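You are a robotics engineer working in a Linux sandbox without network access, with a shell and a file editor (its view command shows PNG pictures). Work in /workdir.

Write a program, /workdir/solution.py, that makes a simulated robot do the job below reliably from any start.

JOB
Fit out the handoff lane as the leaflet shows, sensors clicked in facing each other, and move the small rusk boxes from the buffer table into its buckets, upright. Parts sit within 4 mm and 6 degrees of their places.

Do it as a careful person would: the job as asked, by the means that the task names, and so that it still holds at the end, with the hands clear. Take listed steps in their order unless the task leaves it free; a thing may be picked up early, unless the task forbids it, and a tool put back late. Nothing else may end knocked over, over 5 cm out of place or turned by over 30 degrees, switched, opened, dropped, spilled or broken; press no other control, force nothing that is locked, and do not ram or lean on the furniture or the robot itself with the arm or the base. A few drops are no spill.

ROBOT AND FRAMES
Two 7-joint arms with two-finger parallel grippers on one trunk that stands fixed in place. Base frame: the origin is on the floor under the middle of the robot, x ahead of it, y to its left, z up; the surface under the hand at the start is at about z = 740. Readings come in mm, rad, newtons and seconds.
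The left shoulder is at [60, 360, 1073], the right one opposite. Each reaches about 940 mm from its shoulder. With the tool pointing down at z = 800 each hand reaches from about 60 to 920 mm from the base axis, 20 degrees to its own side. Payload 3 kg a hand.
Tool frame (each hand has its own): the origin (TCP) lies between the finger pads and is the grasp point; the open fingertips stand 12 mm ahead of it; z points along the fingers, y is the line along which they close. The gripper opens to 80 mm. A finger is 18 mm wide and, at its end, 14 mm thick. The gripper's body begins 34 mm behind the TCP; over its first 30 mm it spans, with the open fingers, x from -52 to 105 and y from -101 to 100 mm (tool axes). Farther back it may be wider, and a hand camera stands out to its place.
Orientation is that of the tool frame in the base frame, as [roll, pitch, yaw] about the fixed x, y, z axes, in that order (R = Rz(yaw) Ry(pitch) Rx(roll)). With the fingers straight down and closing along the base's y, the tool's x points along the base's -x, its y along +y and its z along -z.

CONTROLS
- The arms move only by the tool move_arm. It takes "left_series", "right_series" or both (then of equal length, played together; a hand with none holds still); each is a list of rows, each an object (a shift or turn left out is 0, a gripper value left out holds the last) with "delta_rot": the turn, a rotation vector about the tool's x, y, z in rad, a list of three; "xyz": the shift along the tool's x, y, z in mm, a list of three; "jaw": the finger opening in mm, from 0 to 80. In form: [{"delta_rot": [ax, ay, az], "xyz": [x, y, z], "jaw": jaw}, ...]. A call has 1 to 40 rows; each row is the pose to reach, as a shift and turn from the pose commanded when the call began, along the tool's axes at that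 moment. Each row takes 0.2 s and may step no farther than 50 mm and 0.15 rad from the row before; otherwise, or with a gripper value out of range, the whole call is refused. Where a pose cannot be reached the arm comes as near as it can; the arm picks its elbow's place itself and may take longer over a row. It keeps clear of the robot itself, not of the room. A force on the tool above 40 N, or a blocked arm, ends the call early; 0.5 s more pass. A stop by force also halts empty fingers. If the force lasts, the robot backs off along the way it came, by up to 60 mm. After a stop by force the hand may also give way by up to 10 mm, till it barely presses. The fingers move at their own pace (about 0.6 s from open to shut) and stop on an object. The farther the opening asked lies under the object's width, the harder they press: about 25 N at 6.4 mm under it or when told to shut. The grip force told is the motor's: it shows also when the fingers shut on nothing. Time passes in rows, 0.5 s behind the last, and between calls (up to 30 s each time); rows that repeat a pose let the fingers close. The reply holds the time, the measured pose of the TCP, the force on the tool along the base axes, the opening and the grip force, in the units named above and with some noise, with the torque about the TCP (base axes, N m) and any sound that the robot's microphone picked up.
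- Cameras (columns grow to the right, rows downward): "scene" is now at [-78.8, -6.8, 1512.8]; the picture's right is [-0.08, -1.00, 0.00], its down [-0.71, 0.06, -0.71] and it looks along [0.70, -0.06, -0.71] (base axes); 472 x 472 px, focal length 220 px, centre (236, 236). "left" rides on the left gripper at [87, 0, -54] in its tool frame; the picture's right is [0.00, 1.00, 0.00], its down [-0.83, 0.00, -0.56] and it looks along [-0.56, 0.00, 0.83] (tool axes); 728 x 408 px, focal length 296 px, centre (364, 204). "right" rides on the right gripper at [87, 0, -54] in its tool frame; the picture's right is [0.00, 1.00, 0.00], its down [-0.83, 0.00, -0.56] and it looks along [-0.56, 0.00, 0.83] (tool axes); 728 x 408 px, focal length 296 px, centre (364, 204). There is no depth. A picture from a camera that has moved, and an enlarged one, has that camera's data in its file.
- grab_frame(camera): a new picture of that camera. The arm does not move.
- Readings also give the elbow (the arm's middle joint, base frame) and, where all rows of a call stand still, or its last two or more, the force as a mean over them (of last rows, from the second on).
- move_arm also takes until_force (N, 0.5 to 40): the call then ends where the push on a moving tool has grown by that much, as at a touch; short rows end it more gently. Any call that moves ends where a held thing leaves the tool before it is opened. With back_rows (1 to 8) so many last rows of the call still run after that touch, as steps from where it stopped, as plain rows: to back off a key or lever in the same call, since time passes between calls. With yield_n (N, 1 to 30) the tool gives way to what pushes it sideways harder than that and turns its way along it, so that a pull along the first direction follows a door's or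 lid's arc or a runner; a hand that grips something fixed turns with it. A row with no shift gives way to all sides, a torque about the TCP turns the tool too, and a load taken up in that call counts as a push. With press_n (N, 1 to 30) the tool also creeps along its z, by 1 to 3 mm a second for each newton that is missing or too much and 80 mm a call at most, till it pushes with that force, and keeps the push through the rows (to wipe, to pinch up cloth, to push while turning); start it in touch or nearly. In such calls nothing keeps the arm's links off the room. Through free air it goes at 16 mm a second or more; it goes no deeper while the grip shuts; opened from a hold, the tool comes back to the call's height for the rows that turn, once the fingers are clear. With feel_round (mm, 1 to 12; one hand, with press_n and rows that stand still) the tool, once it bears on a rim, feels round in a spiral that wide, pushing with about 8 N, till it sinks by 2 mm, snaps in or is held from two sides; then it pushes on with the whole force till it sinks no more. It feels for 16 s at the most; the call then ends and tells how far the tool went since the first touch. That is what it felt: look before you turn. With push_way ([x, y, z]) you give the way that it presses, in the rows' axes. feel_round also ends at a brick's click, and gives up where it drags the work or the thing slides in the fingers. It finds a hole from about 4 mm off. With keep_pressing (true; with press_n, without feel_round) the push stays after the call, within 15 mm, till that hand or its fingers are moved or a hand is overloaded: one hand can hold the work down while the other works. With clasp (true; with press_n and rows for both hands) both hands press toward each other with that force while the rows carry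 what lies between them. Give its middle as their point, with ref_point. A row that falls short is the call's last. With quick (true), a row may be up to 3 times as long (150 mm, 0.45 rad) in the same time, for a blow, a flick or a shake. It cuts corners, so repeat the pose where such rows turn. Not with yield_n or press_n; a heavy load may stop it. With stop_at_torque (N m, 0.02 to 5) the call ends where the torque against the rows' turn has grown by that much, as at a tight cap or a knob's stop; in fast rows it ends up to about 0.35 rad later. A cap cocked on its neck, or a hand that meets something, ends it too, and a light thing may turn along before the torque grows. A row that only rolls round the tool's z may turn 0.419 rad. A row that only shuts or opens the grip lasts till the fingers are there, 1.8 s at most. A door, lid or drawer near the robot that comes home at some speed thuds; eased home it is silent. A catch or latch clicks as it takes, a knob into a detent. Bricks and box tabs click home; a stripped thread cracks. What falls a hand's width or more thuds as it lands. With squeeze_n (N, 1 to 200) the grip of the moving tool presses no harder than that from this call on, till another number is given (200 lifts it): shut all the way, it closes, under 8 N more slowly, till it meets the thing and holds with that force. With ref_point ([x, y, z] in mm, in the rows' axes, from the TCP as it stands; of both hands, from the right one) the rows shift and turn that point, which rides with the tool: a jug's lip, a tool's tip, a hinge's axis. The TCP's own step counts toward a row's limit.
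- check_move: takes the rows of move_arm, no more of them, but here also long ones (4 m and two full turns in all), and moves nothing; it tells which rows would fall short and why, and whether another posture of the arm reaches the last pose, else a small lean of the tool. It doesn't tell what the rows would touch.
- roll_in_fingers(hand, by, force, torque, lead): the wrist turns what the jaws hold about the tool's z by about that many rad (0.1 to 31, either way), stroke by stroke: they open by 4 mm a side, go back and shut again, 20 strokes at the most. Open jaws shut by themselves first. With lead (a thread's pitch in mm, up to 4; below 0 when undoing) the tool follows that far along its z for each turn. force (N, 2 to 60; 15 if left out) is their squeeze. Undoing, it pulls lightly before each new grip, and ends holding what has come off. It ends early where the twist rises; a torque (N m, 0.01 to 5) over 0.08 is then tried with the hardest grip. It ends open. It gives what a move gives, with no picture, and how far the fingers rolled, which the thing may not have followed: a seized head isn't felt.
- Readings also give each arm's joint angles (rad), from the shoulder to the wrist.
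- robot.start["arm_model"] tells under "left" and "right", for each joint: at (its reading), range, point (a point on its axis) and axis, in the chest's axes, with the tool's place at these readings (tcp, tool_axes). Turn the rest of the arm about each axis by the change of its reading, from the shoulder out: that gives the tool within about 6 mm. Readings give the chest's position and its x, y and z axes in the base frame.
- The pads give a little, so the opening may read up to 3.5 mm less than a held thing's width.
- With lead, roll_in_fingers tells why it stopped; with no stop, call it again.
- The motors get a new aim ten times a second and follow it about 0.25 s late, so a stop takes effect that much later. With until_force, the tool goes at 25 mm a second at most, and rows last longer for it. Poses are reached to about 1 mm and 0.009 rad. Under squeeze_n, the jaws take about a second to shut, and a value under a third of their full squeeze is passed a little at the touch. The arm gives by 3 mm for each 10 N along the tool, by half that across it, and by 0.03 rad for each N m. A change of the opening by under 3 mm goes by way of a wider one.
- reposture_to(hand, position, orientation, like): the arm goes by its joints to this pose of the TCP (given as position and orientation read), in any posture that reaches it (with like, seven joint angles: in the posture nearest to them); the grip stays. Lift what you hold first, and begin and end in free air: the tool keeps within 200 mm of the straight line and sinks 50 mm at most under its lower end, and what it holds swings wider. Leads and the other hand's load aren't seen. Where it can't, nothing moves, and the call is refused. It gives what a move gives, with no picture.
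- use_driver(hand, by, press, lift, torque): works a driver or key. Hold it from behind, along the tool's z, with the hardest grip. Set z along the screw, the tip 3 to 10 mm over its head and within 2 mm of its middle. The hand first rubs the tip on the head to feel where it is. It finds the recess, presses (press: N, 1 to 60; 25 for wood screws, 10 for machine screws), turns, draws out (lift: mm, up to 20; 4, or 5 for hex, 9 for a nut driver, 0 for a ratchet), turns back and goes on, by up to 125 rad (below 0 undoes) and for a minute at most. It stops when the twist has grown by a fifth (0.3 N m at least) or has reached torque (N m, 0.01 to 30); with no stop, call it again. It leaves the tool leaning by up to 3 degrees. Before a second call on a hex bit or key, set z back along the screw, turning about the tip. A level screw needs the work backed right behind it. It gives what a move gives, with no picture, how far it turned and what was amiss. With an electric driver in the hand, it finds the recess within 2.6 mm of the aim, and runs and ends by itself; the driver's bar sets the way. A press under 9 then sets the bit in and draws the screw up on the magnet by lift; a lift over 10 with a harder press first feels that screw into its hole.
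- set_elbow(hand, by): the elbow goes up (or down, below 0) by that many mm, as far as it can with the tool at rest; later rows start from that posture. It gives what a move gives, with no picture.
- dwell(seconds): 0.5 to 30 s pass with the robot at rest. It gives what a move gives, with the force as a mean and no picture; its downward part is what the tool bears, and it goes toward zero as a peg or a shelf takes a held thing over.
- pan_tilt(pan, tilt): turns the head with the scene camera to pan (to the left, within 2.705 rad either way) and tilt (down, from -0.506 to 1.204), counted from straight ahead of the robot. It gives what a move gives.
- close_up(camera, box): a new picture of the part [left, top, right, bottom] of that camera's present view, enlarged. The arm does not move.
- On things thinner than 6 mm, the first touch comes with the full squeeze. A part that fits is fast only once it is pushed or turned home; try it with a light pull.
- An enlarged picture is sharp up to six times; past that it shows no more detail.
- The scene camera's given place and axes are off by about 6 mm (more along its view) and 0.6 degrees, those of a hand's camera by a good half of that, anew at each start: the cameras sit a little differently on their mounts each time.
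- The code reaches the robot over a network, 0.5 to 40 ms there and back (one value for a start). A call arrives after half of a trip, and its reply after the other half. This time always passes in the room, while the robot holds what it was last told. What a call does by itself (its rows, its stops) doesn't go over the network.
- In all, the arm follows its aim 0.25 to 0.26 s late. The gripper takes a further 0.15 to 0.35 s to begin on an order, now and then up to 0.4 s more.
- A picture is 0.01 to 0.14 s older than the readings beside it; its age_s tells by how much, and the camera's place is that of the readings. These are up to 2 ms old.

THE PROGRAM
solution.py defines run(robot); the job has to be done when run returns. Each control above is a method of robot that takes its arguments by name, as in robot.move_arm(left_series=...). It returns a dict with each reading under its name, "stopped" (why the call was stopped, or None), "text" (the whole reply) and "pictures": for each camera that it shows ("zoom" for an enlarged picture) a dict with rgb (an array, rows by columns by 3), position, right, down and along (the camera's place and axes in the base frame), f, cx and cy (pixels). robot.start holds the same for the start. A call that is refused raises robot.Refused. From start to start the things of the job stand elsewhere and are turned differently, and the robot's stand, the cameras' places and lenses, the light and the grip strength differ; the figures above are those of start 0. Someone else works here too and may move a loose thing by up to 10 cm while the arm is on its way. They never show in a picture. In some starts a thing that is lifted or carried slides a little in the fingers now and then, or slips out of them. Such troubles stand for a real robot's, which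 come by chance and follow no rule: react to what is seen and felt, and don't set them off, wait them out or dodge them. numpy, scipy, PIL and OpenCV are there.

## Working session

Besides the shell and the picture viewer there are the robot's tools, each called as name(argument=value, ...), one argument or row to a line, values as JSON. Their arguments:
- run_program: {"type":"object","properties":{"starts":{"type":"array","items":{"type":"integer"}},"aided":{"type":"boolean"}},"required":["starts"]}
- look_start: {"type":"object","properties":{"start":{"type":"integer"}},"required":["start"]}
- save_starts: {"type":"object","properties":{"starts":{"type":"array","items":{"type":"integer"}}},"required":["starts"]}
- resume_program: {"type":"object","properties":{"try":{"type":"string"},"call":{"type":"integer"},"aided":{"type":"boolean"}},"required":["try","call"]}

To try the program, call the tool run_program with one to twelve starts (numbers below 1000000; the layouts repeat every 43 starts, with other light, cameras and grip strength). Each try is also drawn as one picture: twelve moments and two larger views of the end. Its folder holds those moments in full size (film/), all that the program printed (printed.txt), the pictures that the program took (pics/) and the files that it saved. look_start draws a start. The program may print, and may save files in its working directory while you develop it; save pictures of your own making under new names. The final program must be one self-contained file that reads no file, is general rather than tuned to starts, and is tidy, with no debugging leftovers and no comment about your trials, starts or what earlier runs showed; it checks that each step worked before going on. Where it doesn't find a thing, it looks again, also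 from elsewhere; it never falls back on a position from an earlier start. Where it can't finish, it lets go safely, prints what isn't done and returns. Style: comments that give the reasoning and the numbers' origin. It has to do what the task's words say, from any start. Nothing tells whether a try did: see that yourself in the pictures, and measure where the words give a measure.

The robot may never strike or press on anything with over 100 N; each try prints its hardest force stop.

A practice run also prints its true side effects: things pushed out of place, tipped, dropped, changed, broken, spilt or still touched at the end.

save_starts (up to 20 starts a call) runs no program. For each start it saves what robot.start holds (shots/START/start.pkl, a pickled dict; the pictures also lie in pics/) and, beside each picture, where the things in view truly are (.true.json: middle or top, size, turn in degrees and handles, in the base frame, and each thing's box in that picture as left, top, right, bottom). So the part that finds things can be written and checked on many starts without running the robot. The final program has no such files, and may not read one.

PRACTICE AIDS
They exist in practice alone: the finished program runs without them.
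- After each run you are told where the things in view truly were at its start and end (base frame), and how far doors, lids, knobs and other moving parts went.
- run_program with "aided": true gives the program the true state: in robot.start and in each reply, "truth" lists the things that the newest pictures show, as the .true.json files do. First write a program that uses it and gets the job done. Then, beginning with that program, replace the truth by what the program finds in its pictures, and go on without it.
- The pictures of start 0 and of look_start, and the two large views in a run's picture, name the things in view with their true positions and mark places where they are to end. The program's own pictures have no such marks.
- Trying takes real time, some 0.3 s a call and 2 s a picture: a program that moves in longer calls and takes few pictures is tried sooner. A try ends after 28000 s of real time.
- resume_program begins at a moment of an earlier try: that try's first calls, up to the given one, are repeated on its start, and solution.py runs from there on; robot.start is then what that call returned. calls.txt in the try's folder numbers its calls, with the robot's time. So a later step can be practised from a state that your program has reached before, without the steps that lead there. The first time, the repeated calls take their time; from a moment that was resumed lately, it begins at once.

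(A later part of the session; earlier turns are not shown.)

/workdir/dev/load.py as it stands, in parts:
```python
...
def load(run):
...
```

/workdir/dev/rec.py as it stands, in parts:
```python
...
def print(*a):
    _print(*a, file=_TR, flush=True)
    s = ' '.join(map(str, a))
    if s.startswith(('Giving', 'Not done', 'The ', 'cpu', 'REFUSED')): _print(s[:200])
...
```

```bash
cd /workdir && python - <<'EOF'
import pickle
log=pickle.load(open('runs/036_start435/log.pkl','rb'))
print(log[439][2]['text'][:1500]); print(len(log[439][1].get('left_series')), log[439][1]['left_series'][:2])
for r in ('036_start527','036_start349'):
    import re
    t=open(f'runs/{r}/trace.txt').read().split('\n')
    for i,l in enumerate(t):
        if 'fell short (None)' in l: print(r); print('\n'.join(x[:330] for x in t[i-2:i+1]))
EOF
cat dev/t18.py dev/pick.py; python dev/pick.py 2 1 036_start435:399,430,387,392
```

```text
time: 870.0
left_position: [426.9, 120.6, 754.9]
left_orientation: [3.14, -0.412, -2.356]
left_contact_force: [0.1, -0.3, -0.9]
left_moment: [0.01, 0.01, -0.01]
left_grip_width: 15.9
left_grasp_force: 28.0
left_joint angles: [0.569, 0.454, -0.045, 2.405, 0.853, 0.567, 0.522]
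left_elbow: [242.7, 249.7, 1320.2]
right_position: [430.3, -490.9, 1066.2]
right_orientation: [-3.14, -0.002, -3.14]
right_contact_force: [0.3, 0.4, 0.0]
right_moment: [-0.02, 0.0, 0.01]
right_grip_width: 79.5
right_grasp_force: 0.1
right_joint angles: [-0.815, -0.52, 0.443, 2.553, 0.241, 1.079, -0.541]
right_elbow: [22.8, -269.9, 1382.8]
left joints allow a turn about the tool's z of: [5.585, -1.571]
chest position: [0.1, 0.1, 1073.1]
chest axes: [[1.0, 0.0, -0.0001], [0.0, 1.0, 0.0], [0.0001, 0.0, 1.0]]
head pan, tilt: [0.0, 0.798]
stops so far: 1, the hardest at 40 N
stopped in row 29 (left hand): the force on the tool passed its limit at 40 N (the readings are from after the stop); the commanded pose is now the measured one
33 [{'xyz': [-1.1790312715856999, -0.004296887784818182, 2.6979402044970584], 'delta_rot': [-6.180577935384661e-18, -3.886636042016812e-18, 5.0327249626793886e-17]}, {'xyz': [-2.3580625431714566, -0.008593775569636364, 5.395880408994117], 'delta_rot': [-6.180577935384661e-18, -3.886636042016812e-18, 5.0327249626793886e-17]}]
036_start527
     [247] ELBOW raise_elbow left [ 0.64  0.61  0.70  1.61 -0.32  1.11  1.30] -> [ 0.99  0.51  0.26  1.61 -0.04  1.08  1.14] moved [-0.10 -0.10  0.10] 
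     [252] {} err [-46.01   7.08  -3.05] F [ 0.20 -0.20  0.90] jaw 80.1 ['left hand out of reach, approached as far as the arm can: row 9 (row 9: the arm would meet the other arm; short by 2.0 mm and 0.122 rad)'] 
Setback: the left arm fell short (None)
036_start527
[371] ?? search -330 -180 ['eye']
     [382] {} err [-47.89   9.39  -2.85] F [-0.40 -1.00 -0.40] jaw 80.1 ['left hand out of reach, approached as far as the arm can: row 10 (row 10: the arm would meet the other arm; short by 2.0 mm and 0.122 rad)'] 
Setback: the left arm fell short (None)
036_start527
[496] ?? search -330 -180 ['eye']
     [507] {} err [-45.97  10.24  -2.85] F [-0.40 -0.20  0.00] jaw 80.1 ['left hand out of reach, approached as far as the arm can: row 11 (row 11: the arm would meet the other arm; short by 2.0 mm and 0.175 rad)'] 
Setback: the left arm fell short (None)
036_start349
     [137] {'until_force': 15.0} err [ 0.40  0.30 -0.30] F [-0.40 -0.10 -2.10] jaw 3.3  z 759.8
     [138] {} err [ -0.90   0.70 -45.30] F [ 0.50  0.60 -0.40] jaw 3.3 ['left hand out of reach, approached as far as the arm can: row 3 (row 3: the arm would meet the other arm; short by 12.0 mm and 0.0 rad)'] z 819.5
Setback: the left arm fell short (None)
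from t6 import *
def held(run,call):
    log,E=load(run); c=cell_at(run,call); e=[e for e in E if e['call']==call][0]; a=c.arms[e['side']=='right']
    v=mkview(e,a.lane,a.mount); name,guess,at,ev,cam=list(e['note'].values())[0]
    return c,v,KINDS[name],guess,at
if __name__=='__main__':
  ims=[]
  for run,call in (('030_start176',238),('031_start219',201),('031_start480',221),('031_start389',None)):
    if call is None: continue
    c,v,k,guess,at=held(run,call)
    pts=apply(guess,k.edges[:,0]); ims.append(draw(v,pts[v.shows(pts,k.solids.moved(guess))],r=1.5)); ims.append(draw(v,np.zeros((0,3))))
  grid(ims,2,0.9)
"""pick.py cols scale run:call ... : pictures, upright"""
from load import *
ims=[]
for a in sys.argv[3:]:
    run,calls=a.split(':'); log,E=load(run)
    for e in E:
        if str(e['call']) in calls.split(','):
            im=cv2.resize(cv2.imread(e['p']['file'])[::-1,::-1],(728,408)); cv2.putText(im,run[-2:]+':'+str(e['call']),(5,20),0,0.7,(0,255,255),2); ims.append(im)
grid(ims,int(sys.argv[1]),float(sys.argv[2]))
```

View /tmp/m1.png

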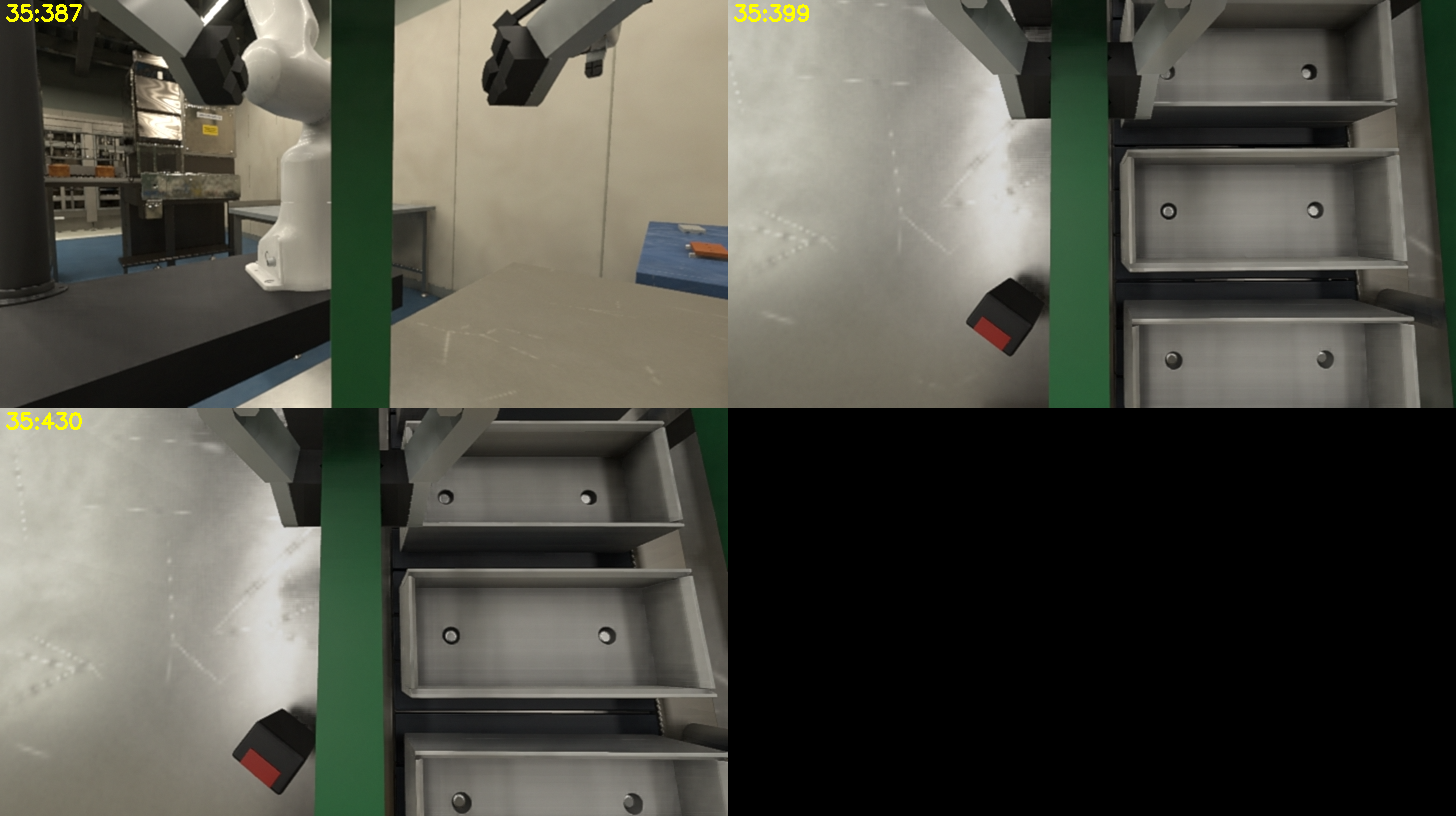

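```bash
cd /workdir && grep -B14 -A14 -m1 "fell short (None" runs/036_start349/trace.txt | cut -c1-200; python - <<'EOF'
import pickle
log=pickle.load(open('runs/036_start349/log.pkl','rb'))
print(log[138][2]['text'][:900])
log=pickle.load(open('runs/036_start527/log.pkl','rb'))
print(log[252][2]['text'][:900])
EOF
```

```text
Setback: the left arm fell short (stopped in row 1 (left hand): the held thing left the tool; the commanded pose is now the measured one)
[110] ?? search -238 -285 ['bucket']
     [112] ELBOW unwind left [ 0.11 -0.52 -0.42  2.56 -0.23  1.07 -0.15] -> [-0.37 -0.47  0.03  2.57  0.02  1.04 -0.36] moved [ 0.40  0.10  0.10] 
     [116] ELBOW raise_elbow left [ 0.36  0.80  0.59  1.32  0.20  1.20  1.38] -> [ 0.42  0.77  0.49  1.32  0.28  1.21  1.34] moved [-0.10 -0.10  0.20] 
     [121] ELBOW raise_elbow left [ 0.59  0.75  0.55  1.27 -0.40  1.42 -0.06] -> [ 0.69  0.71  0.39  1.28 -0.29  1.40 -0.11] moved [-0.10 -0.00  0.10] 
     [126] ELBOW raise_elbow left [ 0.39  0.81  0.79  1.39 -0.67  1.00 -2.75] -> [ 0.71  0.67  0.32  1.42 -0.26  0.90 -2.94] moved [ 0.00 -0.20  0.20] 
     [130] examined bucket  [-280.00 -313.00  757.00] [ 0.01  0.01  1.00]
    [130] ?? bucket at [-280.00 -313.00  757.00] up [ 0.01  0.01  1.00]
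[130] == bucket 1 left bucket from [-280.00 -313.00  740.00] to [ 117.00    0.00  780.00] cost 5.1 w 4 lean 15 [  0.00  63.00  30.00]
     [133] fit      bucket ev 0.76 [-0.40  0.36 -0.11] [ 0.68 -0.76  5.12]
     [135] {'until_force': 5.0} err [-0.23 -0.15 -1.46] F [ 0.20  0.30 -0.90] jaw 26.8  
     [136] {'squeeze_n': 200} err [ 0.10 -0.10  1.10] F [-0.40 -0.90  0.30] jaw 3.3  
     [137] {'until_force': 15.0} err [ 0.40  0.30 -0.30] F [-0.40 -0.10 -2.10] jaw 3.3  z 759.8
     [138] {} err [ -0.90   0.70 -45.30] F [ 0.50  0.60 -0.40] jaw 3.3 ['left hand out of reach, approached as far as the arm can: row 3 (row 3: the arm would meet the other arm; short by 12.0 mm and 
Setback: the left arm fell short (None)
     [140] ELBOW unwind left [-0.41 -0.47  0.07  2.58  0.04  1.03 -0.37] -> [-0.38 -0.47  0.04  2.58  0.02  1.03 -0.36] moved [ 0.00  0.00  0.00] 
[140] CHAOS drop bucket [-289.00   73.00  880.00]
No spare spot reached: the bucket has slipped out
[143] ?? search -297 86 ['bucket']
     [159] examined bucket  [-311.00  127.00  757.00] [ 0.00  0.01  1.00]
    [159] ?? bucket at [-311.00  127.00  757.00] up [ 0.00  0.01  1.00]
[159] == bucket 1 left bucket from [-311.00  127.00  740.00] to [ 117.00    0.00  780.00] cost 5.0 w 4 lean 15 [  0.00 -63.00  30.00]
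     [161] fit      bucket ev 0.81 [-0.10 -0.12  0.01] [ 2.05 -0.13  3.53]
     [163] {'until_force': 5.0} err [-0.80 -0.87  0.05] F [ 0.30 -0.60  0.70] jaw 27.4  
     [164] {'squeeze_n': 200} err [ 0.10  0.00  0.00] F [-0.60 -0.00 -0.30] jaw 3.0  
     [165] {'until_force': 15.0} err [ 0.30  0.70 -0.10] F [-0.60 -0.20 -0.90] jaw 3.0  z 759.9
Setback: the bucket has slipped out
[167] ?? search -309 125 ['bucket']
     [183] examined bucket  [-223.00   12.00  756.00] [-0.01 -0.00  1.00]
time: 249.4
left_position: [378.2, -292.4, 849.7]
left_orientation: [3.138, 0.267, -1.072]
left_contact_force: [0.5, 0.6, -0.4]
left_moment: [-0.07, 0.07, 0.0]
left_grip_width: 3.3
left_grasp_force: 27.7
left_joint angles: [0.887, 1.077, 0.419, 0.976, -0.347, 1.421, -2.964]
left_elbow: [231.5, 97.1, 1154.7]
left hand out of reach, approached as far as the arm can: row 3 (row 3: the arm would meet the other arm; short by 12.0 mm and 0.0 rad)
right_position: [428.6, -488.8, 1063.6]
right_orientation: [-3.138, 0.003, -3.141]
right_contact_force: [0.3, 0.0, 0.0]
right_moment: [-0.02, 0.0, 0.02]
right_grip_width: 79.9
right_grasp_force: 0.1
right_joint angles: [-0.099, -0.489, -0.222, 2.571, -0.122, 1.047, -0.237]
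right_elbow: [-17.5, -370.9, 1389.2]
left joints allow a turn about the tool's z of: [0.698, -1.396]
chest position: [0.0, -0.1, 1073.0]
chest axes: [[1.0, 0.0, 0.0], [0.0, 1.0, 0.0
time: 505.0
left_position: [301.9, -301.2, 975.9]
left_orientation: [3.138, -0.117, 2.625]
left_contact_force: [0.2, -0.2, 0.9]
left_moment: [0.0, -0.02, -0.02]
left_grip_width: 80.1
left_grasp_force: 0.0
left_joint angles: [0.97, 0.654, 0.314, 1.381, -0.122, 1.225, 0.763]
left_elbow: [181.9, 136.9, 1277.4]
left hand out of reach, approached as far as the arm can: row 9 (row 9: the arm would meet the other arm; short by 2.0 mm and 0.122 rad)
right_position: [430.8, -489.7, 1059.5]
right_orientation: [3.138, 0.0, -3.138]
right_contact_force: [-0.6, -0.2, -0.4]
right_moment: [-0.03, 0.0, -0.01]
right_grip_width: 79.9
right_grasp_force: 0.0
right_joint angles: [0.005, -0.487, -0.325, 2.567, -0.169, 1.045, -0.201]
right_elbow: [-18.3, -386.1, 1390.3]
left joints allow a turn about the tool's z of: [0.0, -0.698]
chest position: [0.1, 0.2, 1073.0]
chest axes: [[1.0, 0.0, 0.0], [0.0, 1.0, 0.0],
```

```bash
cd /workdir && sed -n '/CHAOS drop bucket/,$p' runs/036_start525/trace.txt | grep -v ELBOW | cut -c1-190 | head -70;  python dev/pick.py 2 1 036_start525:147,149,150,143,144,145
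```

```text
[83] CHAOS drop bucket [  98.00  -76.00 1009.00]
Setback: the bucket has slipped out
[86] ?? search 111 -1 ['bucket']
     [102] examined bucket  [  52.00   33.00  804.00] [ 0.10 -0.06  0.99]
    [102] ?? bucket at [  52.00   33.00  804.00] up [ 0.10 -0.06  0.99]
[102] == bucket 1 left bucket from [  50.00   34.00  788.00] to [ 117.00    0.00  780.00] cost 5.2 w 4 lean 16 [  0.00  63.00  30.00]
     [105] fit      bucket ev 0.84 [-0.31 -0.78  0.19] [-1.61  0.54 -2.11]
     [107] {'until_force': 5.0} err [-1.28  0.65 -0.54] F [-0.10 -0.30  0.60] jaw 27.8  
     [108] {'squeeze_n': 200} err [ 0.20 -0.00  0.40] F [ 0.10 -0.00  0.60] jaw 3.1  
     [109] {'until_force': 15.0} err [ 0.30  0.10 -0.30] F [ 1.00 -0.70 -1.60] jaw 3.1  z 807.6
     [115] fit hand bucket ev 0.90 [-0.06  0.01  0.12] [12.35 -4.71 -4.70]
     [115] fit hand bucket ev 0.93 [ 0.20 -0.03 -0.39] [ 9.23 10.81 -6.79]
     [117] trim 1 [-0.24  0.04 -0.33] [-1.38  2.81  0.20]
     [118] {'until_force': 10.0} err [ 1.30 -0.00  0.87] F [ 0.20 -0.40 -0.40] jaw 3.1  z 779.9
     [120] {'until_force': 15.0} err [-0.22  0.01  0.40] F [-0.10 -0.50  0.10] jaw 11.2  
     [123] fit      bucket ev 0.86 [ 0.73  0.24 -0.16] [ 1.00 -4.72  3.71]
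[123] == bucket 2 left bucket from [-176.00 -282.00  740.00] to [  39.00    0.00  780.00] cost 1.5 w 4 lean 0 [-27.00   5.00  27.00]
     [126] fit      bucket ev 0.77 [-0.04  0.15 -0.62] [ 0.46  0.94 -1.65]
     [128] {'until_force': 5.0} err [-0.21 -0.94  0.90] F [-0.80  0.10  0.90] jaw 27.9  
     [129] {'squeeze_n': 200} err [ 0.00  0.10  0.10] F [ 0.90  0.40  0.30] jaw 3.1  
     [130] {'until_force': 15.0} err [-0.40 -0.30 -0.10] F [ 0.90  0.10 -1.70] jaw 3.0  z 759.5
[131] CHAOS drop bucket [ -82.00 -128.00  890.00]
Setback: the bucket has slipped out
[134] ?? search 14 -33 ['bucket']
     [149] examined bucket  [109.00  -1.00 827.00] [ 0.71  0.00  0.71]
    [149] ?? bucket at [109.00  -1.00 827.00] up [ 0.71  0.00  0.71]
[149] == bucket 2 left bucket from [ 97.00  -1.00 815.00] to aside cost 6.1 w 37 lean 47 [ 29.00   5.00  16.00]
     [151] fit      bucket ev 0.63 [ 2.70  0.86 -0.02] [-0.48 -0.54 -2.88]
     [153] {'until_force': 5.0} err [ 0.01  0.22 -0.71] F [-0.10  0.50  0.10] jaw 61.5  
     [154] {'squeeze_n': 200} err [-0.10 -0.10 -0.70] F [-0.00 -0.40 -0.10] jaw 0.2  
     [156] {'until_force': 15.0} err [-1.10  0.16  1.15] F [-0.50  0.40  0.10] jaw 61.4  
Setback: the fingers did not close on the bucket
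[156] ?? search 112 0 ['bucket']
     [173] examined bucket  [107.00  -1.00 827.00] [-0.78 -0.00 -0.63]
    [173] ?? bucket at [107.00  -1.00 827.00] up [-0.78 -0.00 -0.63]
[173] == bucket 2 right bucket from [120.00  -1.00 838.00] to [-302.00   58.00  768.00] cost 18.1 w 33 lean 41 [-29.00 -25.00  16.00]
     [176] fit      bucket ev 0.57 [-0.29  0.21 -0.22] [ 0.00  1.60  0.18]
     [178] {'until_force': 5.0} err [ 1.46  0.68 -0.12] F [ 0.10  0.20  0.20] jaw 56.7  
     [179] {'squeeze_n': 200} err [-0.20 -0.50 -0.50] F [ 0.70  0.20 -0.20] jaw 0.1  
     [181] {'until_force': 15.0} err [-0.39 -0.22  0.41] F [-0.10 -0.10  0.10] jaw 57.6  
Setback: the fingers did not close on the bucket
[181] ?? search 107 -1 ['bucket']
     [193] fit      bucket ev 0.94 [ 0.05 -0.11  0.00] [ 0.18  0.01  5.79]
     [197] examined bucket  [  87.00    1.00  830.00] [ 0.41 -0.02 -0.91]
    [197] ?? bucket at [  87.00    1.00  830.00] up [ 0.41 -0.02 -0.91]
[197] == bucket 2 left bucket from [  80.00    1.00  845.00] to [-290.00   70.00  773.00] cost 23.9 w 57 lean 25 [ 0.00 51.00 -3.00]
     [201] fit      bucket ev 0.40 [-4.61 -0.00 -0.07] [ 0.02 -0.15  0.27]
     [203] {'until_force': 5.0} err [-0.88  1.32  2.04] F [ 1.00 -0.70 -0.30] jaw 73.3  
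     [204] {'squeeze_n': 200} err [ 0.00  0.00  0.00] F [ 0.10 -0.10 -0.60] jaw 0.0  
     [206] {'until_force': 15.0} err [ 0.17  0.48 -0.63] F [-0.30 -0.10 -0.50] jaw 73.3  
Setback: the fingers did not close on the bucket
[206] ?? search 82 1 ['bucket']
     [222] examined bucket  [ 98.00  -0.00 842.00] [-0.80 -0.00 -0.60]
    [222] ?? bucket at [ 98.00  -0.00 842.00] up [-0.80 -0.00 -0.60]
[222] == bucket 2 right bucket from [111.00  -0.00 852.00] to [-302.00   58.00  768.00] cost 18.3 w 33 lean 39 [ 29.00   0.00  16.00]
     [225] fit      bucket ev 0.57 [ 0.39 -0.33  0.11] [ 0.17 -0.11  5.31]
     [227] {'until_force': 5.0} err [ 0.26  1.75  1.07] F [ 0.40  0.30 -0.20] jaw 57.1  
     [228] {'squeeze_n': 200} err [ 0.90 -0.10 -0.40] F [ 0.30 -0.10  1.20] jaw 0.0  
     [230] {'until_force': 15.0} err [-0.44 -0.55 -0.40] F [ 0.10  0.90  0.20] jaw 57.2  
Setback: the fingers did not close on the bucket
[230] ?? search 98 -1 ['bucket']
     [246] examined bucket  [ 98.00  -1.00 842.00] [-0.80  0.00 -0.60]
    [246] ?? bucket at [ 98.00  -1.00 842.00] up [-0.80  0.00 -0.60]
[246] == bucket 2 right bucket from [111.00  -1.00 852.00] to [-302.00   58.00  768.00] cost 18.6 w 33 lean 42 [ 29.00  55.00  16.00]
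     [248] fit      bucket ev 0.42 [-0.51 -0.21  0.13] [-0.02  0.11  5.20]
     [250] {'until_force': 5.0} err [-0.88  0.69  1.38] F [-0.50  0.20  0.10] jaw 57.1  
     [251] {'squeeze_n': 200} err [ 0.20 -0.10 -0.10] F [-0.50  0.30 -0.10] jaw 0.0  
     [253] {'until_force': 15.0} err [ 1.01 -2.04 -0.67] F [-0.70  0.80 -1.10] jaw 57.4  
Setback: the fingers did not close on the bucket
[253] ?? search 97 -1 ['bucket']
```

```bash
cd /workdir && python dev/pick.py 2 1 036_start525:136,138,140,146,149,151; cat src/c_vision.py
```

```text
# ----------------------------------------------------------------------------- vision

# Hue (middle and half width, degrees) and least saturation of the printed colours in a
# balanced picture, wide enough for faces in shade.
HUES = {"red": (2, 14, 0.5), "orange": (22, 11, 0.55), "yellow": (42, 12, 0.6),
        "green": (135, 25, 0.35), "blue": (221, 14, 0.45)}


class View:
    """A picture, its camera's pose, and the fingers that cover a part of it."""

    def __init__(self, picture, camera, cover=NOTHING, gains=1.0):
        self.rgb = np.asarray(picture["rgb"] * gains, np.float32)
        self.focal = picture["f"]
        self.centre = np.array([picture["cx"], picture["cy"]]) - 0.5   # as a pixel's index
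        self.size = np.array(self.rgb.shape[1::-1])
        self.camera, self.cover = camera, cover
        self.layers = {}

    @property
    def eye(self):
        return self.camera[:3, 3]

    def pixels(self, points, frame=None):
        """Where points fall in the picture; those behind the camera fall far outside it."""
        local = apply(inv(self.camera) if frame is None else frame, points)
        depth = local[..., 2:]
        return np.where(depth > 10, local[..., :2] / np.maximum(depth, 10) * self.focal
                        + self.centre, -1e4)

    def inside(self, pixels, margin=3):
        return ((pixels > margin) & (pixels < self.size - 1 - margin)).all(-1)

    def shows(self, points, others=NOTHING):
        """Which points are in the picture and hidden neither by the fingers nor by `others`."""
        return (self.inside(self.pixels(points)) & ~self.cover.hide(self.eye, points, 1.0)
                & ~others.hide(self.eye, points, -0.4))

    def tones(self, blur):
        """The picture blurred by about so many pixels, and lifted so that the grain in dark
        places does not pass for contrast."""
        blur = 0.6 * 1.5 ** round(np.log(max(blur / 0.6, 1)) / np.log(1.5))
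        if blur not in self.layers:
            self.layers[blur] = cv2.GaussianBlur(self.rgb, (0, 0), blur) + 25
        return self.layers[blur]

    def colour(self, name):
        """How much each pixel has this colour, from 0 to 1."""
        if name not in self.layers:
            smooth = cv2.GaussianBlur(self.rgb, (0, 0), 0.8) + 2
            hue, saturation, value = cv2.split(cv2.cvtColor(smooth, cv2.COLOR_RGB2HSV))
            if name in HUES:
                middle, width, least = HUES[name]
                off = abs((hue - middle + 180) % 360 - 180)
                share = ramp(off, width + 3, width - 3) * ramp(saturation, least - 0.1, least)
            elif name == "belt":   # bluer than the steel that fills most of the picture
                blueness = np.log(smooth[..., 2] / smooth[..., 0])
                share = (ramp(blueness - np.median(blueness), 0.08, 0.2)
                         * ramp(saturation, 0.55, 0.45))
            elif name == "black":
                share = ramp(value, 75, 50)
            else:
                share = ramp(saturation, 0.45, 0.3) * ramp(value, 35, 55)
            self.layers[name] = share.astype(np.float32)
        return self.layers[name]

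    def paint(self, colour, points):
        """How far a patch through these points has this colour, or "print", and its area in the
        picture, less the blurred border."""
        pixels = self.pixels(points).astype(np.float32)
        if len(pixels) < 9:
            return 0.0, 0.0
        narrow, wide = sorted(cv2.minAreaRect(pixels)[1])
        if colour == "print":   # bold print makes the tones vary by 0.25 to 0.7, plain card by 0.03
            share = 3 * norm(np.log(sample(self.tones(0.6), pixels[None])[0]).std(0))
        else:
            share = sample(self.colour(colour), pixels[None]).mean()
        return share, wide * max(narrow - 2, 0)

    def clear(self):
        """1 where the picture shows the room, 0 where it shows the fingers."""
        if "clear" not in self.layers:
            mask = np.ones(self.rgb.shape[:2], np.float32)
            for corners in self.pixels(self.cover.corners()):
                cv2.fillConvexPoly(mask, cv2.convexHull(corners.astype(np.int32)), 0)
            self.layers["clear"] = cv2.erode(mask, np.ones((9, 9)), borderValue=0)
        return self.layers["clear"]

    def edginess(self, points, directions):
        """How well edges through these points and along these directions show, up to 1."""
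        if "edges" not in self.layers:
            self.layers["edges"] = edge_field(self.tones(0.6), 1.3) * self.clear()[..., None]
        pixels = self.pixels(points)
        u, v = np.moveaxis(unit(self.pixels(points + directions) - pixels), -1, 0)
        field = sample(self.layers["edges"], pixels)
        return np.maximum(field[..., 0] * (v * v - u * u) - field[..., 1] * 2 * u * v, 0)

    def segments(self, channel):
        """The straight edges in one colour channel, as the lines of sight to their two ends."""
        grey = np.log(self.tones(0.6)[..., channel])
        grey = cv2.normalize(grey, None, 0, 255, cv2.NORM_MINMAX, cv2.CV_8U)
        ends = cv2.createLineSegmentDetector().detect(grey)[0].reshape(-1, 2, 2)
        long = norm(ends[:, 0] - ends[:, 1], axis=1) > 10
        ends = ends[long & sample(self.clear(), ends).any(1)]
        rays = np.dstack([(ends - self.centre) / self.focal, np.ones(ends.shape[:2])])
        return rays @ self.camera[:3, :3].T


def sample(layer, pixels, how=cv2.INTER_LINEAR):
    """A layer's values at a 2-D array of pixels; OpenCV takes under 32767 rows at a time."""
    return np.concatenate([
        cv2.remap(layer, rows.astype(np.float32), None, how, borderMode=cv2.BORDER_REPLICATE)
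        for rows in np.array_split(pixels, len(pixels) // 32000 + 1)])


def edge_field(tones, blur):
    """The edges in a picture as vectors of twice their normal's angle, so that texture averages
    to nothing. All that are clearly steeper than the grain (0.015 a pixel) have length 1."""
    gx, gy = (cv2.Sobel(np.log(tones + 1), -1, *order, scale=1 / 8) for order in ((1, 0), (0, 1)))
    along, skew, power = (cv2.GaussianBlur(layer.mean(2), (0, 0), blur)
                          for layer in (gx * gx - gy * gy, 2 * gx * gy, gx * gx + gy * gy))
    return np.dstack([along, skew]) / (power[..., None] + 0.015 ** 2)


def rectangles(views, area, height, size, colour, cell=2.0, count=12):
    """Likely places of a level rectangle at this height, best first, as (score, pose).

    Every view is laid onto that plane, where only edges that really lie in it coincide.
    """
    margin = max(size) / 2 + 4 * cell
    xs, ys = (np.arange(area[k] - margin, area[k + 1] + margin, cell / 2) for k in (0, 2))
    plane = np.dstack([*np.meshgrid(xs, ys), np.full((len(ys), len(xs)), height)])
    total = np.zeros(plane.shape[:2] + (4,), np.float32)
    for view in views:
        pixels = view.pixels(plane)
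        layers = np.dstack([edge_field(sample(view.tones(0.6), pixels), 1.2),
                            sample(view.colour(colour), pixels), np.ones(plane.shape[:2])])
        total += layers * sample(view.clear(), pixels)[..., None]
    maps = (total[..., :3] / np.maximum(total[..., 3:], 1))[::2, ::2]

    long, short = (max(2, round(side / cell)) for side in size)
    half = int(norm(maps.shape[:2]) / 2)
    middle = (np.array(maps.shape[1::-1]) - 1) / 2
    found = []
    for angle in np.linspace(0, np.pi, int(np.clip(1.5 * max(long, short), 24, 90)), False):
        turn = pose(turn=Z * angle)[:2, :2]
        warp = np.c_[turn, middle - turn @ (half, half)]
        turned = cv2.warpAffine(maps, warp, (2 * half, 2 * half),
                                flags=cv2.INTER_LINEAR | cv2.WARP_INVERSE_MAP)
        across = turned[..., :2] @ np.float32([np.cos(2 * angle), np.sin(2 * angle)])
        ends, flanks = cv2.blur(across, (1, short | 1)), cv2.blur(-across, (long | 1, 1))
        sides = [np.roll(layer, way * round(side / cell / 2), axis) for way in (1, -1)
                 for layer, side, axis in ((ends, size[0], 1), (flanks, size[1], 0))]
        filled = cv2.blur(turned[..., 2], (long | 1, short | 1))
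        score = (sum(sides) + np.minimum.reduce(sides)) / 5 * np.minimum(filled / 0.6, 1)
        for row, col in np.argwhere((score > 0.2) & (score == cv2.dilate(score, np.ones((7, 7))))):
            x, y = warp @ (col, row, 1) * cell + (xs[0], ys[0])
            if within((x, y), area):
                found.append((float(score[row, col]), x, y, angle))
    best = []
    for score, x, y, angle in sorted(found, reverse=True):
        if len(best) < count and all(norm(at[:2, 3] - (x, y)) > min(size) / 2 for _, at in best):
            best.append((score, pose((x, y, height), Z * angle)))
    return best


def strange_edges(views, known, count=400):
    """Straight edges over the bench that belong to nothing known, as pairs of ends, best first.

    Any two segments in two views span an edge; the other views tell which of these are real.
    Every colour here stands out against steel in the red or the blue channel.
    """
    edges = []
    for channel in (0, 2):
        seen = [(view.eye, view.segments(channel)) for view in views]
        for (eye, rays), (other_eye, other_rays) in itertools.permutations(seen, 2):
            normals, other_normals = (unit(np.cross(r[:, 0], r[:, 1])) for r in (rays, other_rays))
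            i, j = np.nonzero(abs(normals @ other_normals.T) < 0.99)   # flatter cuts are unsure
            planes = other_normals[j, None]
            depths = dot(other_eye - eye, planes) / dot(rays[i], planes)
            ends = eye + rays[i] * depths[..., None]
            # Seen from the other camera, the edge's middle must lie between that segment's ends.
            sides = np.cross(other_rays[j], (ends.mean(1) - other_eye)[:, None])
            edges.append(ends[(dot(sides[:, 0], sides[:, 1]) < 0)
                              & ((ends[..., 2] > BENCH + 3) & (ends[..., 2] < BELT + 170)).all(1)])
    edges = np.vstack(edges)
    along = edges[:, 1] - edges[:, 0]
    points = edges[:, :1] + np.linspace(0.1, 0.9, 8)[:, None] * along[:, None]
    support = np.mean([view.edginess(points, unit(along)[:, None]) for view in views], axis=(0, 2))
    order = np.argsort(-support * np.minimum(norm(along, axis=1), 50) ** 0.25)[:10 * count]
    gaps = POINT.gaps_at(pose(points[order, ::3]), known, 5)
    return edges[order[(gaps.min(1) > -3) & (gaps.max(1) > 4)][:count]]


def tumbled(kind, views, edges, known, count=6):
    """Likely poses of a part that lies any way up, best first; they tell only how its core lies.

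    Each edge is tried as each edge of the core, from either end and rolled in steps of 15
    degrees. The best of those poses are then shaken into better ones.
    """
    halves = kind.core.halves[0]
    outlines = outline(np.c_[-halves, halves].ravel(), max(halves) / 4)
    outward = np.sign(outlines[:, 0]) * (1 - abs(outlines[:, 1]))

    def scores(poses):
        points = apply(poses, outlines[:, 0])
        along = outlines[:, 1] @ poses[:, :3, :3].swapaxes(1, 2)
        inside = apply(poses, CORNERS * halves * 0.6)
        edginess = paint = 0.0
        for view in views:
            eyes = (view.eye - poses[:, None, :3, 3]) @ poses[:, :3, :3]
            facing = ((eyes - outlines[:, 0]) * outward > 0).any(2)
            edginess += (view.edginess(points, along) * facing).sum(1) / (facing.sum(1) + 1)
            paint += sample(view.colour(kind.colour), view.pixels(inside)).mean(1)
        return edginess * paint

    def best(poses, count):
        rated = np.concatenate([scores(poses[k:k + 4000]) for k in range(0, len(poses), 4000)])
        poses = poses[np.argsort(-rated)[:20 * count]]
        return poses[Solids(pose(), halves - 3).gaps_at(poses, known, 1) > -1][:count]

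    edges = np.vstack([edges, edges[:, ::-1]])
    along = edges[:, 1] - edges[:, 0]
    frames = pose(edges[:, 0], np.outer(np.arctan2(along[:, 1], along[:, 0]), Z)) @ pose(
        turn=np.outer(-np.arcsin(unit(along)[:, 2]), Y))
    rolls = pose(turn=np.outer(np.radians(np.arange(0, 360, 15)), X))
    poses = []
    for order in itertools.permutations(range(3)):
        lay = pose(halves[list(order)])
        lay[:3, :3] = np.eye(3)[list(order)]
        lay[:3, :3] *= np.linalg.det(lay)
        share = norm(along, axis=1) / (2 * halves[order[0]])   # an edge often shows only in part
        poses.append((frames[(share > 0.2) & (share < 1.1), None] @ rolls @ lay).reshape(-1, 4, 4))
    poses = best(np.vstack(poses), 200) if sum(map(len, poses)) else []
    random, found = np.random.default_rng(0), []
    levers = norm(halves - np.diag(halves), axis=1)   # of the corners, about each axis
    while len(poses) and len(found) < count:
        near = norm(poses[:, :3, 3] - poses[0, :3, 3], axis=1) < 0.25 * max(halves)
        group, poses = poses[near][:10], poses[~near]
        for shift in (3, 2, 1.5, 1):
            shakes = pose(random.normal(0, shift, (60, 3)),
                          random.normal(0, shift, (60, 3)) / levers)
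            group = best(np.vstack([group, (group[:, None] @ shakes).reshape(-1, 4, 4)]), 10)
        found.append(group[0] @ pose(-kind.middle))
    return found


def crossings(view, pixels, normals, reach, keep=5):
    """The strongest edges that cross each normal within `reach` pixels of its point: their
    offsets along it and their weights, from 0 to 1."""
    step = max(0.5, reach / 30)
    offsets = step * np.arange(-int(reach / step) - 5, int(reach / step) + 6)
    lines = pixels[:, None] + offsets[:, None] * normals[:, None]
    sideways = normals[:, None, ::-1] * (1, -1) * max(1.2, step)
    profile = sum(sample(view.tones(step), lines + k * sideways, cv2.INTER_CUBIC)
                  for k in (-1, 0, 1))
    slope = norm(profile[:, 2:] - profile[:, :-2], axis=2)
    before, here, after = slope[:, :-2], slope[:, 1:-1], slope[:, 2:]
    contrast = norm((profile[:, 3:-1] - profile[:, 1:-3]) / profile[:, 2:-2], axis=2)
    weights = contrast ** 2 / (contrast ** 2 + 0.05 ** 2) * ((here >= before) & (here > after))
    curvature = np.minimum(before - 2 * here + after, -1e-6)
    summits = offsets[2:-2] + step * (before - after) / (2 * curvature)
    best = np.argsort(-weights, axis=1)[:, :keep]
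    return np.take_along_axis(summits, best, 1), np.take_along_axis(weights, best, 1)


def align(views, edges, frames, guess, spread):
    """Finds the unknowns that lay a model's edges onto those in the pictures.

    edges: for each view, the samples that it shows
    frames(unknowns): for each view, the model's pose in the camera's frame
    spread: how far each unknown may be from the guess (one standard deviation)
    Returns the unknowns and, for each sample, how well it is borne out (0 to 1).

    Each sample has several candidate edges, so the search is by sampling (cross-entropy),
    which is not caught by print or by the second edge of a thin wall; least squares on the
    edges that it settled on gives the last tenths of a millimetre.
    """
    def project(unknowns, shift=0.0):
        return [view.pixels(samples[:, 0] + shift * samples[:, 1], frame)
                for view, samples, frame in zip(views, edges, frames(unknowns))]

    def agreement(offsets, tolerance):
        misses = ((offsets[..., None] - marks) / tolerance[:, None]).astype(np.float32)
        return weights / (1 + misses * misses)

    pixels = project(guess)
    normals = [unit(ahead - at)[:, ::-1] * (1, -1)
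               for at, ahead in zip(pixels, project(guess, 0.1))]
    nudged = np.array([np.vstack(project(guess + nudge / 100)) for nudge in np.diag(spread)])
    slopes = 100 * dot(nudged - np.vstack(pixels), np.vstack(normals)).T
    # An edge is found to half a pixel, and the models are true to a quarter of a millimetre.
    finest = np.concatenate([np.maximum(0.5, 0.25 * view.focal / apply(frame, samples[:, 0])[:, 2])
                             for view, samples, frame in zip(views, edges, frames(guess))])
    reaches = np.split(2.5 * norm(slopes, axis=1) + 3 * finest, np.cumsum([len(e) for e in edges]))
    marks, weights = map(np.vstack, zip(*(
        crossings(view, at, normal, np.percentile(reach, 80))
        for view, at, normal, reach in zip(views, pixels, normals, reaches))))

    random = np.random.default_rng(0)
    mean, scatter = np.zeros(len(spread)), np.eye(len(spread))
    some = random.permutation(len(slopes))[:400]
    for _ in range(12):
        wobble = np.sqrt(dot(slopes @ scatter, slopes))
        if np.all(wobble < finest):
            break
        tries = random.multivariate_normal(mean, scatter, 400)
        misses = (((tries @ slopes[some].T)[..., None] - marks[some])
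                  / np.hypot(finest, wobble / 3)[some, None]).astype(np.float32)
        scores = (weights[some] / (1 + misses * misses)).max(2).mean(1) - 0.002 * dot(tries, tries)
        best = tries[np.argsort(-scores)[:20]]
        mean, scatter = best.mean(0), 0.25 * scatter + np.cov(best.T)
    for widen in (2, 2, 1.5, 1.5, 1, 1, 1):
        fits = agreement(slopes @ mean, finest * widen)
        chosen = np.take_along_axis(marks, fits.argmax(1)[:, None], 1)[:, 0]
        # Neighbouring samples share their errors, so some ten of them count as one.
        trust = slopes.T * fits.max(1) ** 2 / finest ** 2 / 10
        mean = np.linalg.solve(trust @ slopes + np.eye(len(mean)), trust @ chosen)
    return guess + mean * spread, agreement(slopes @ mean, finest * 1.5).max(1)


# evidence: how well the pose is borne out, from 0 to 1. weight: how much it explains, which
# tells the better one of two readings of the same thing.
Fit = namedtuple("Fit", "pose evidence weight")
PAINTED = 0.6   # the share of its colour that a patch shows at least; the rest is print and marks


def fit(kind, guess, views, spread, others, tool=None, scale=1.0):
    """Fits a part to these views.

    `spread` holds the three shifts and three turns by which the guess may be off, along and
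    about the lane's axes at the part's middle, or those of the `tool` that holds it. Of a held
    part only the main colour counts: at that slant its glossy marks mirror the room.
    `scale` tells how far the part is squeezed along each of its axes.
    """
    pivot = pose(apply(guess, kind.middle)) if tool is None else tool

    def placed(change):
        return pivot @ pose(change[:3], change[3:]) @ inv(pivot) @ guess

    def shown(view, points):
        at = placed(change)
        return view.shows(apply(at, points), others + kind.solids.moved(at))

    change = np.zeros(6)
    for narrowing in (1, 0.25):
        sights = [(view, kind.edges_from(apply(inv(placed(change)), view.eye),
                                         shown(view, kind.edges[:, 0]))) for view in views]
        sights = [(view, edges * scale) for view, edges in sights if len(edges) > 12]
        if not sights:
            return Fit(guess, 0.0, 0.0)
        views, edges = zip(*sights)
        change, agreement = align(
            views, edges, lambda change: [inv(view.camera) @ placed(change) for view in views],
            change, narrowing * np.array(spread, float))
    paints = []
    for colour in kind.paint if tool is None else [kind.colour]:
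        seen = [view.paint(colour, apply(placed(change), points[shown(view, points)]))
                for view in views for points in kind.paint[colour]]
        shares, areas = zip(*seen, (PAINTED, 30))   # a patch that hardly shows has no say
        paints.append(np.average(shares, weights=areas) / PAINTED)
    weight = np.sum(agreement - 0.3) * np.prod(paints)   # chance alone bears an edge out to 0.3
    return Fit(placed(change), agreement.mean() * min(1, *paints), weight)
```

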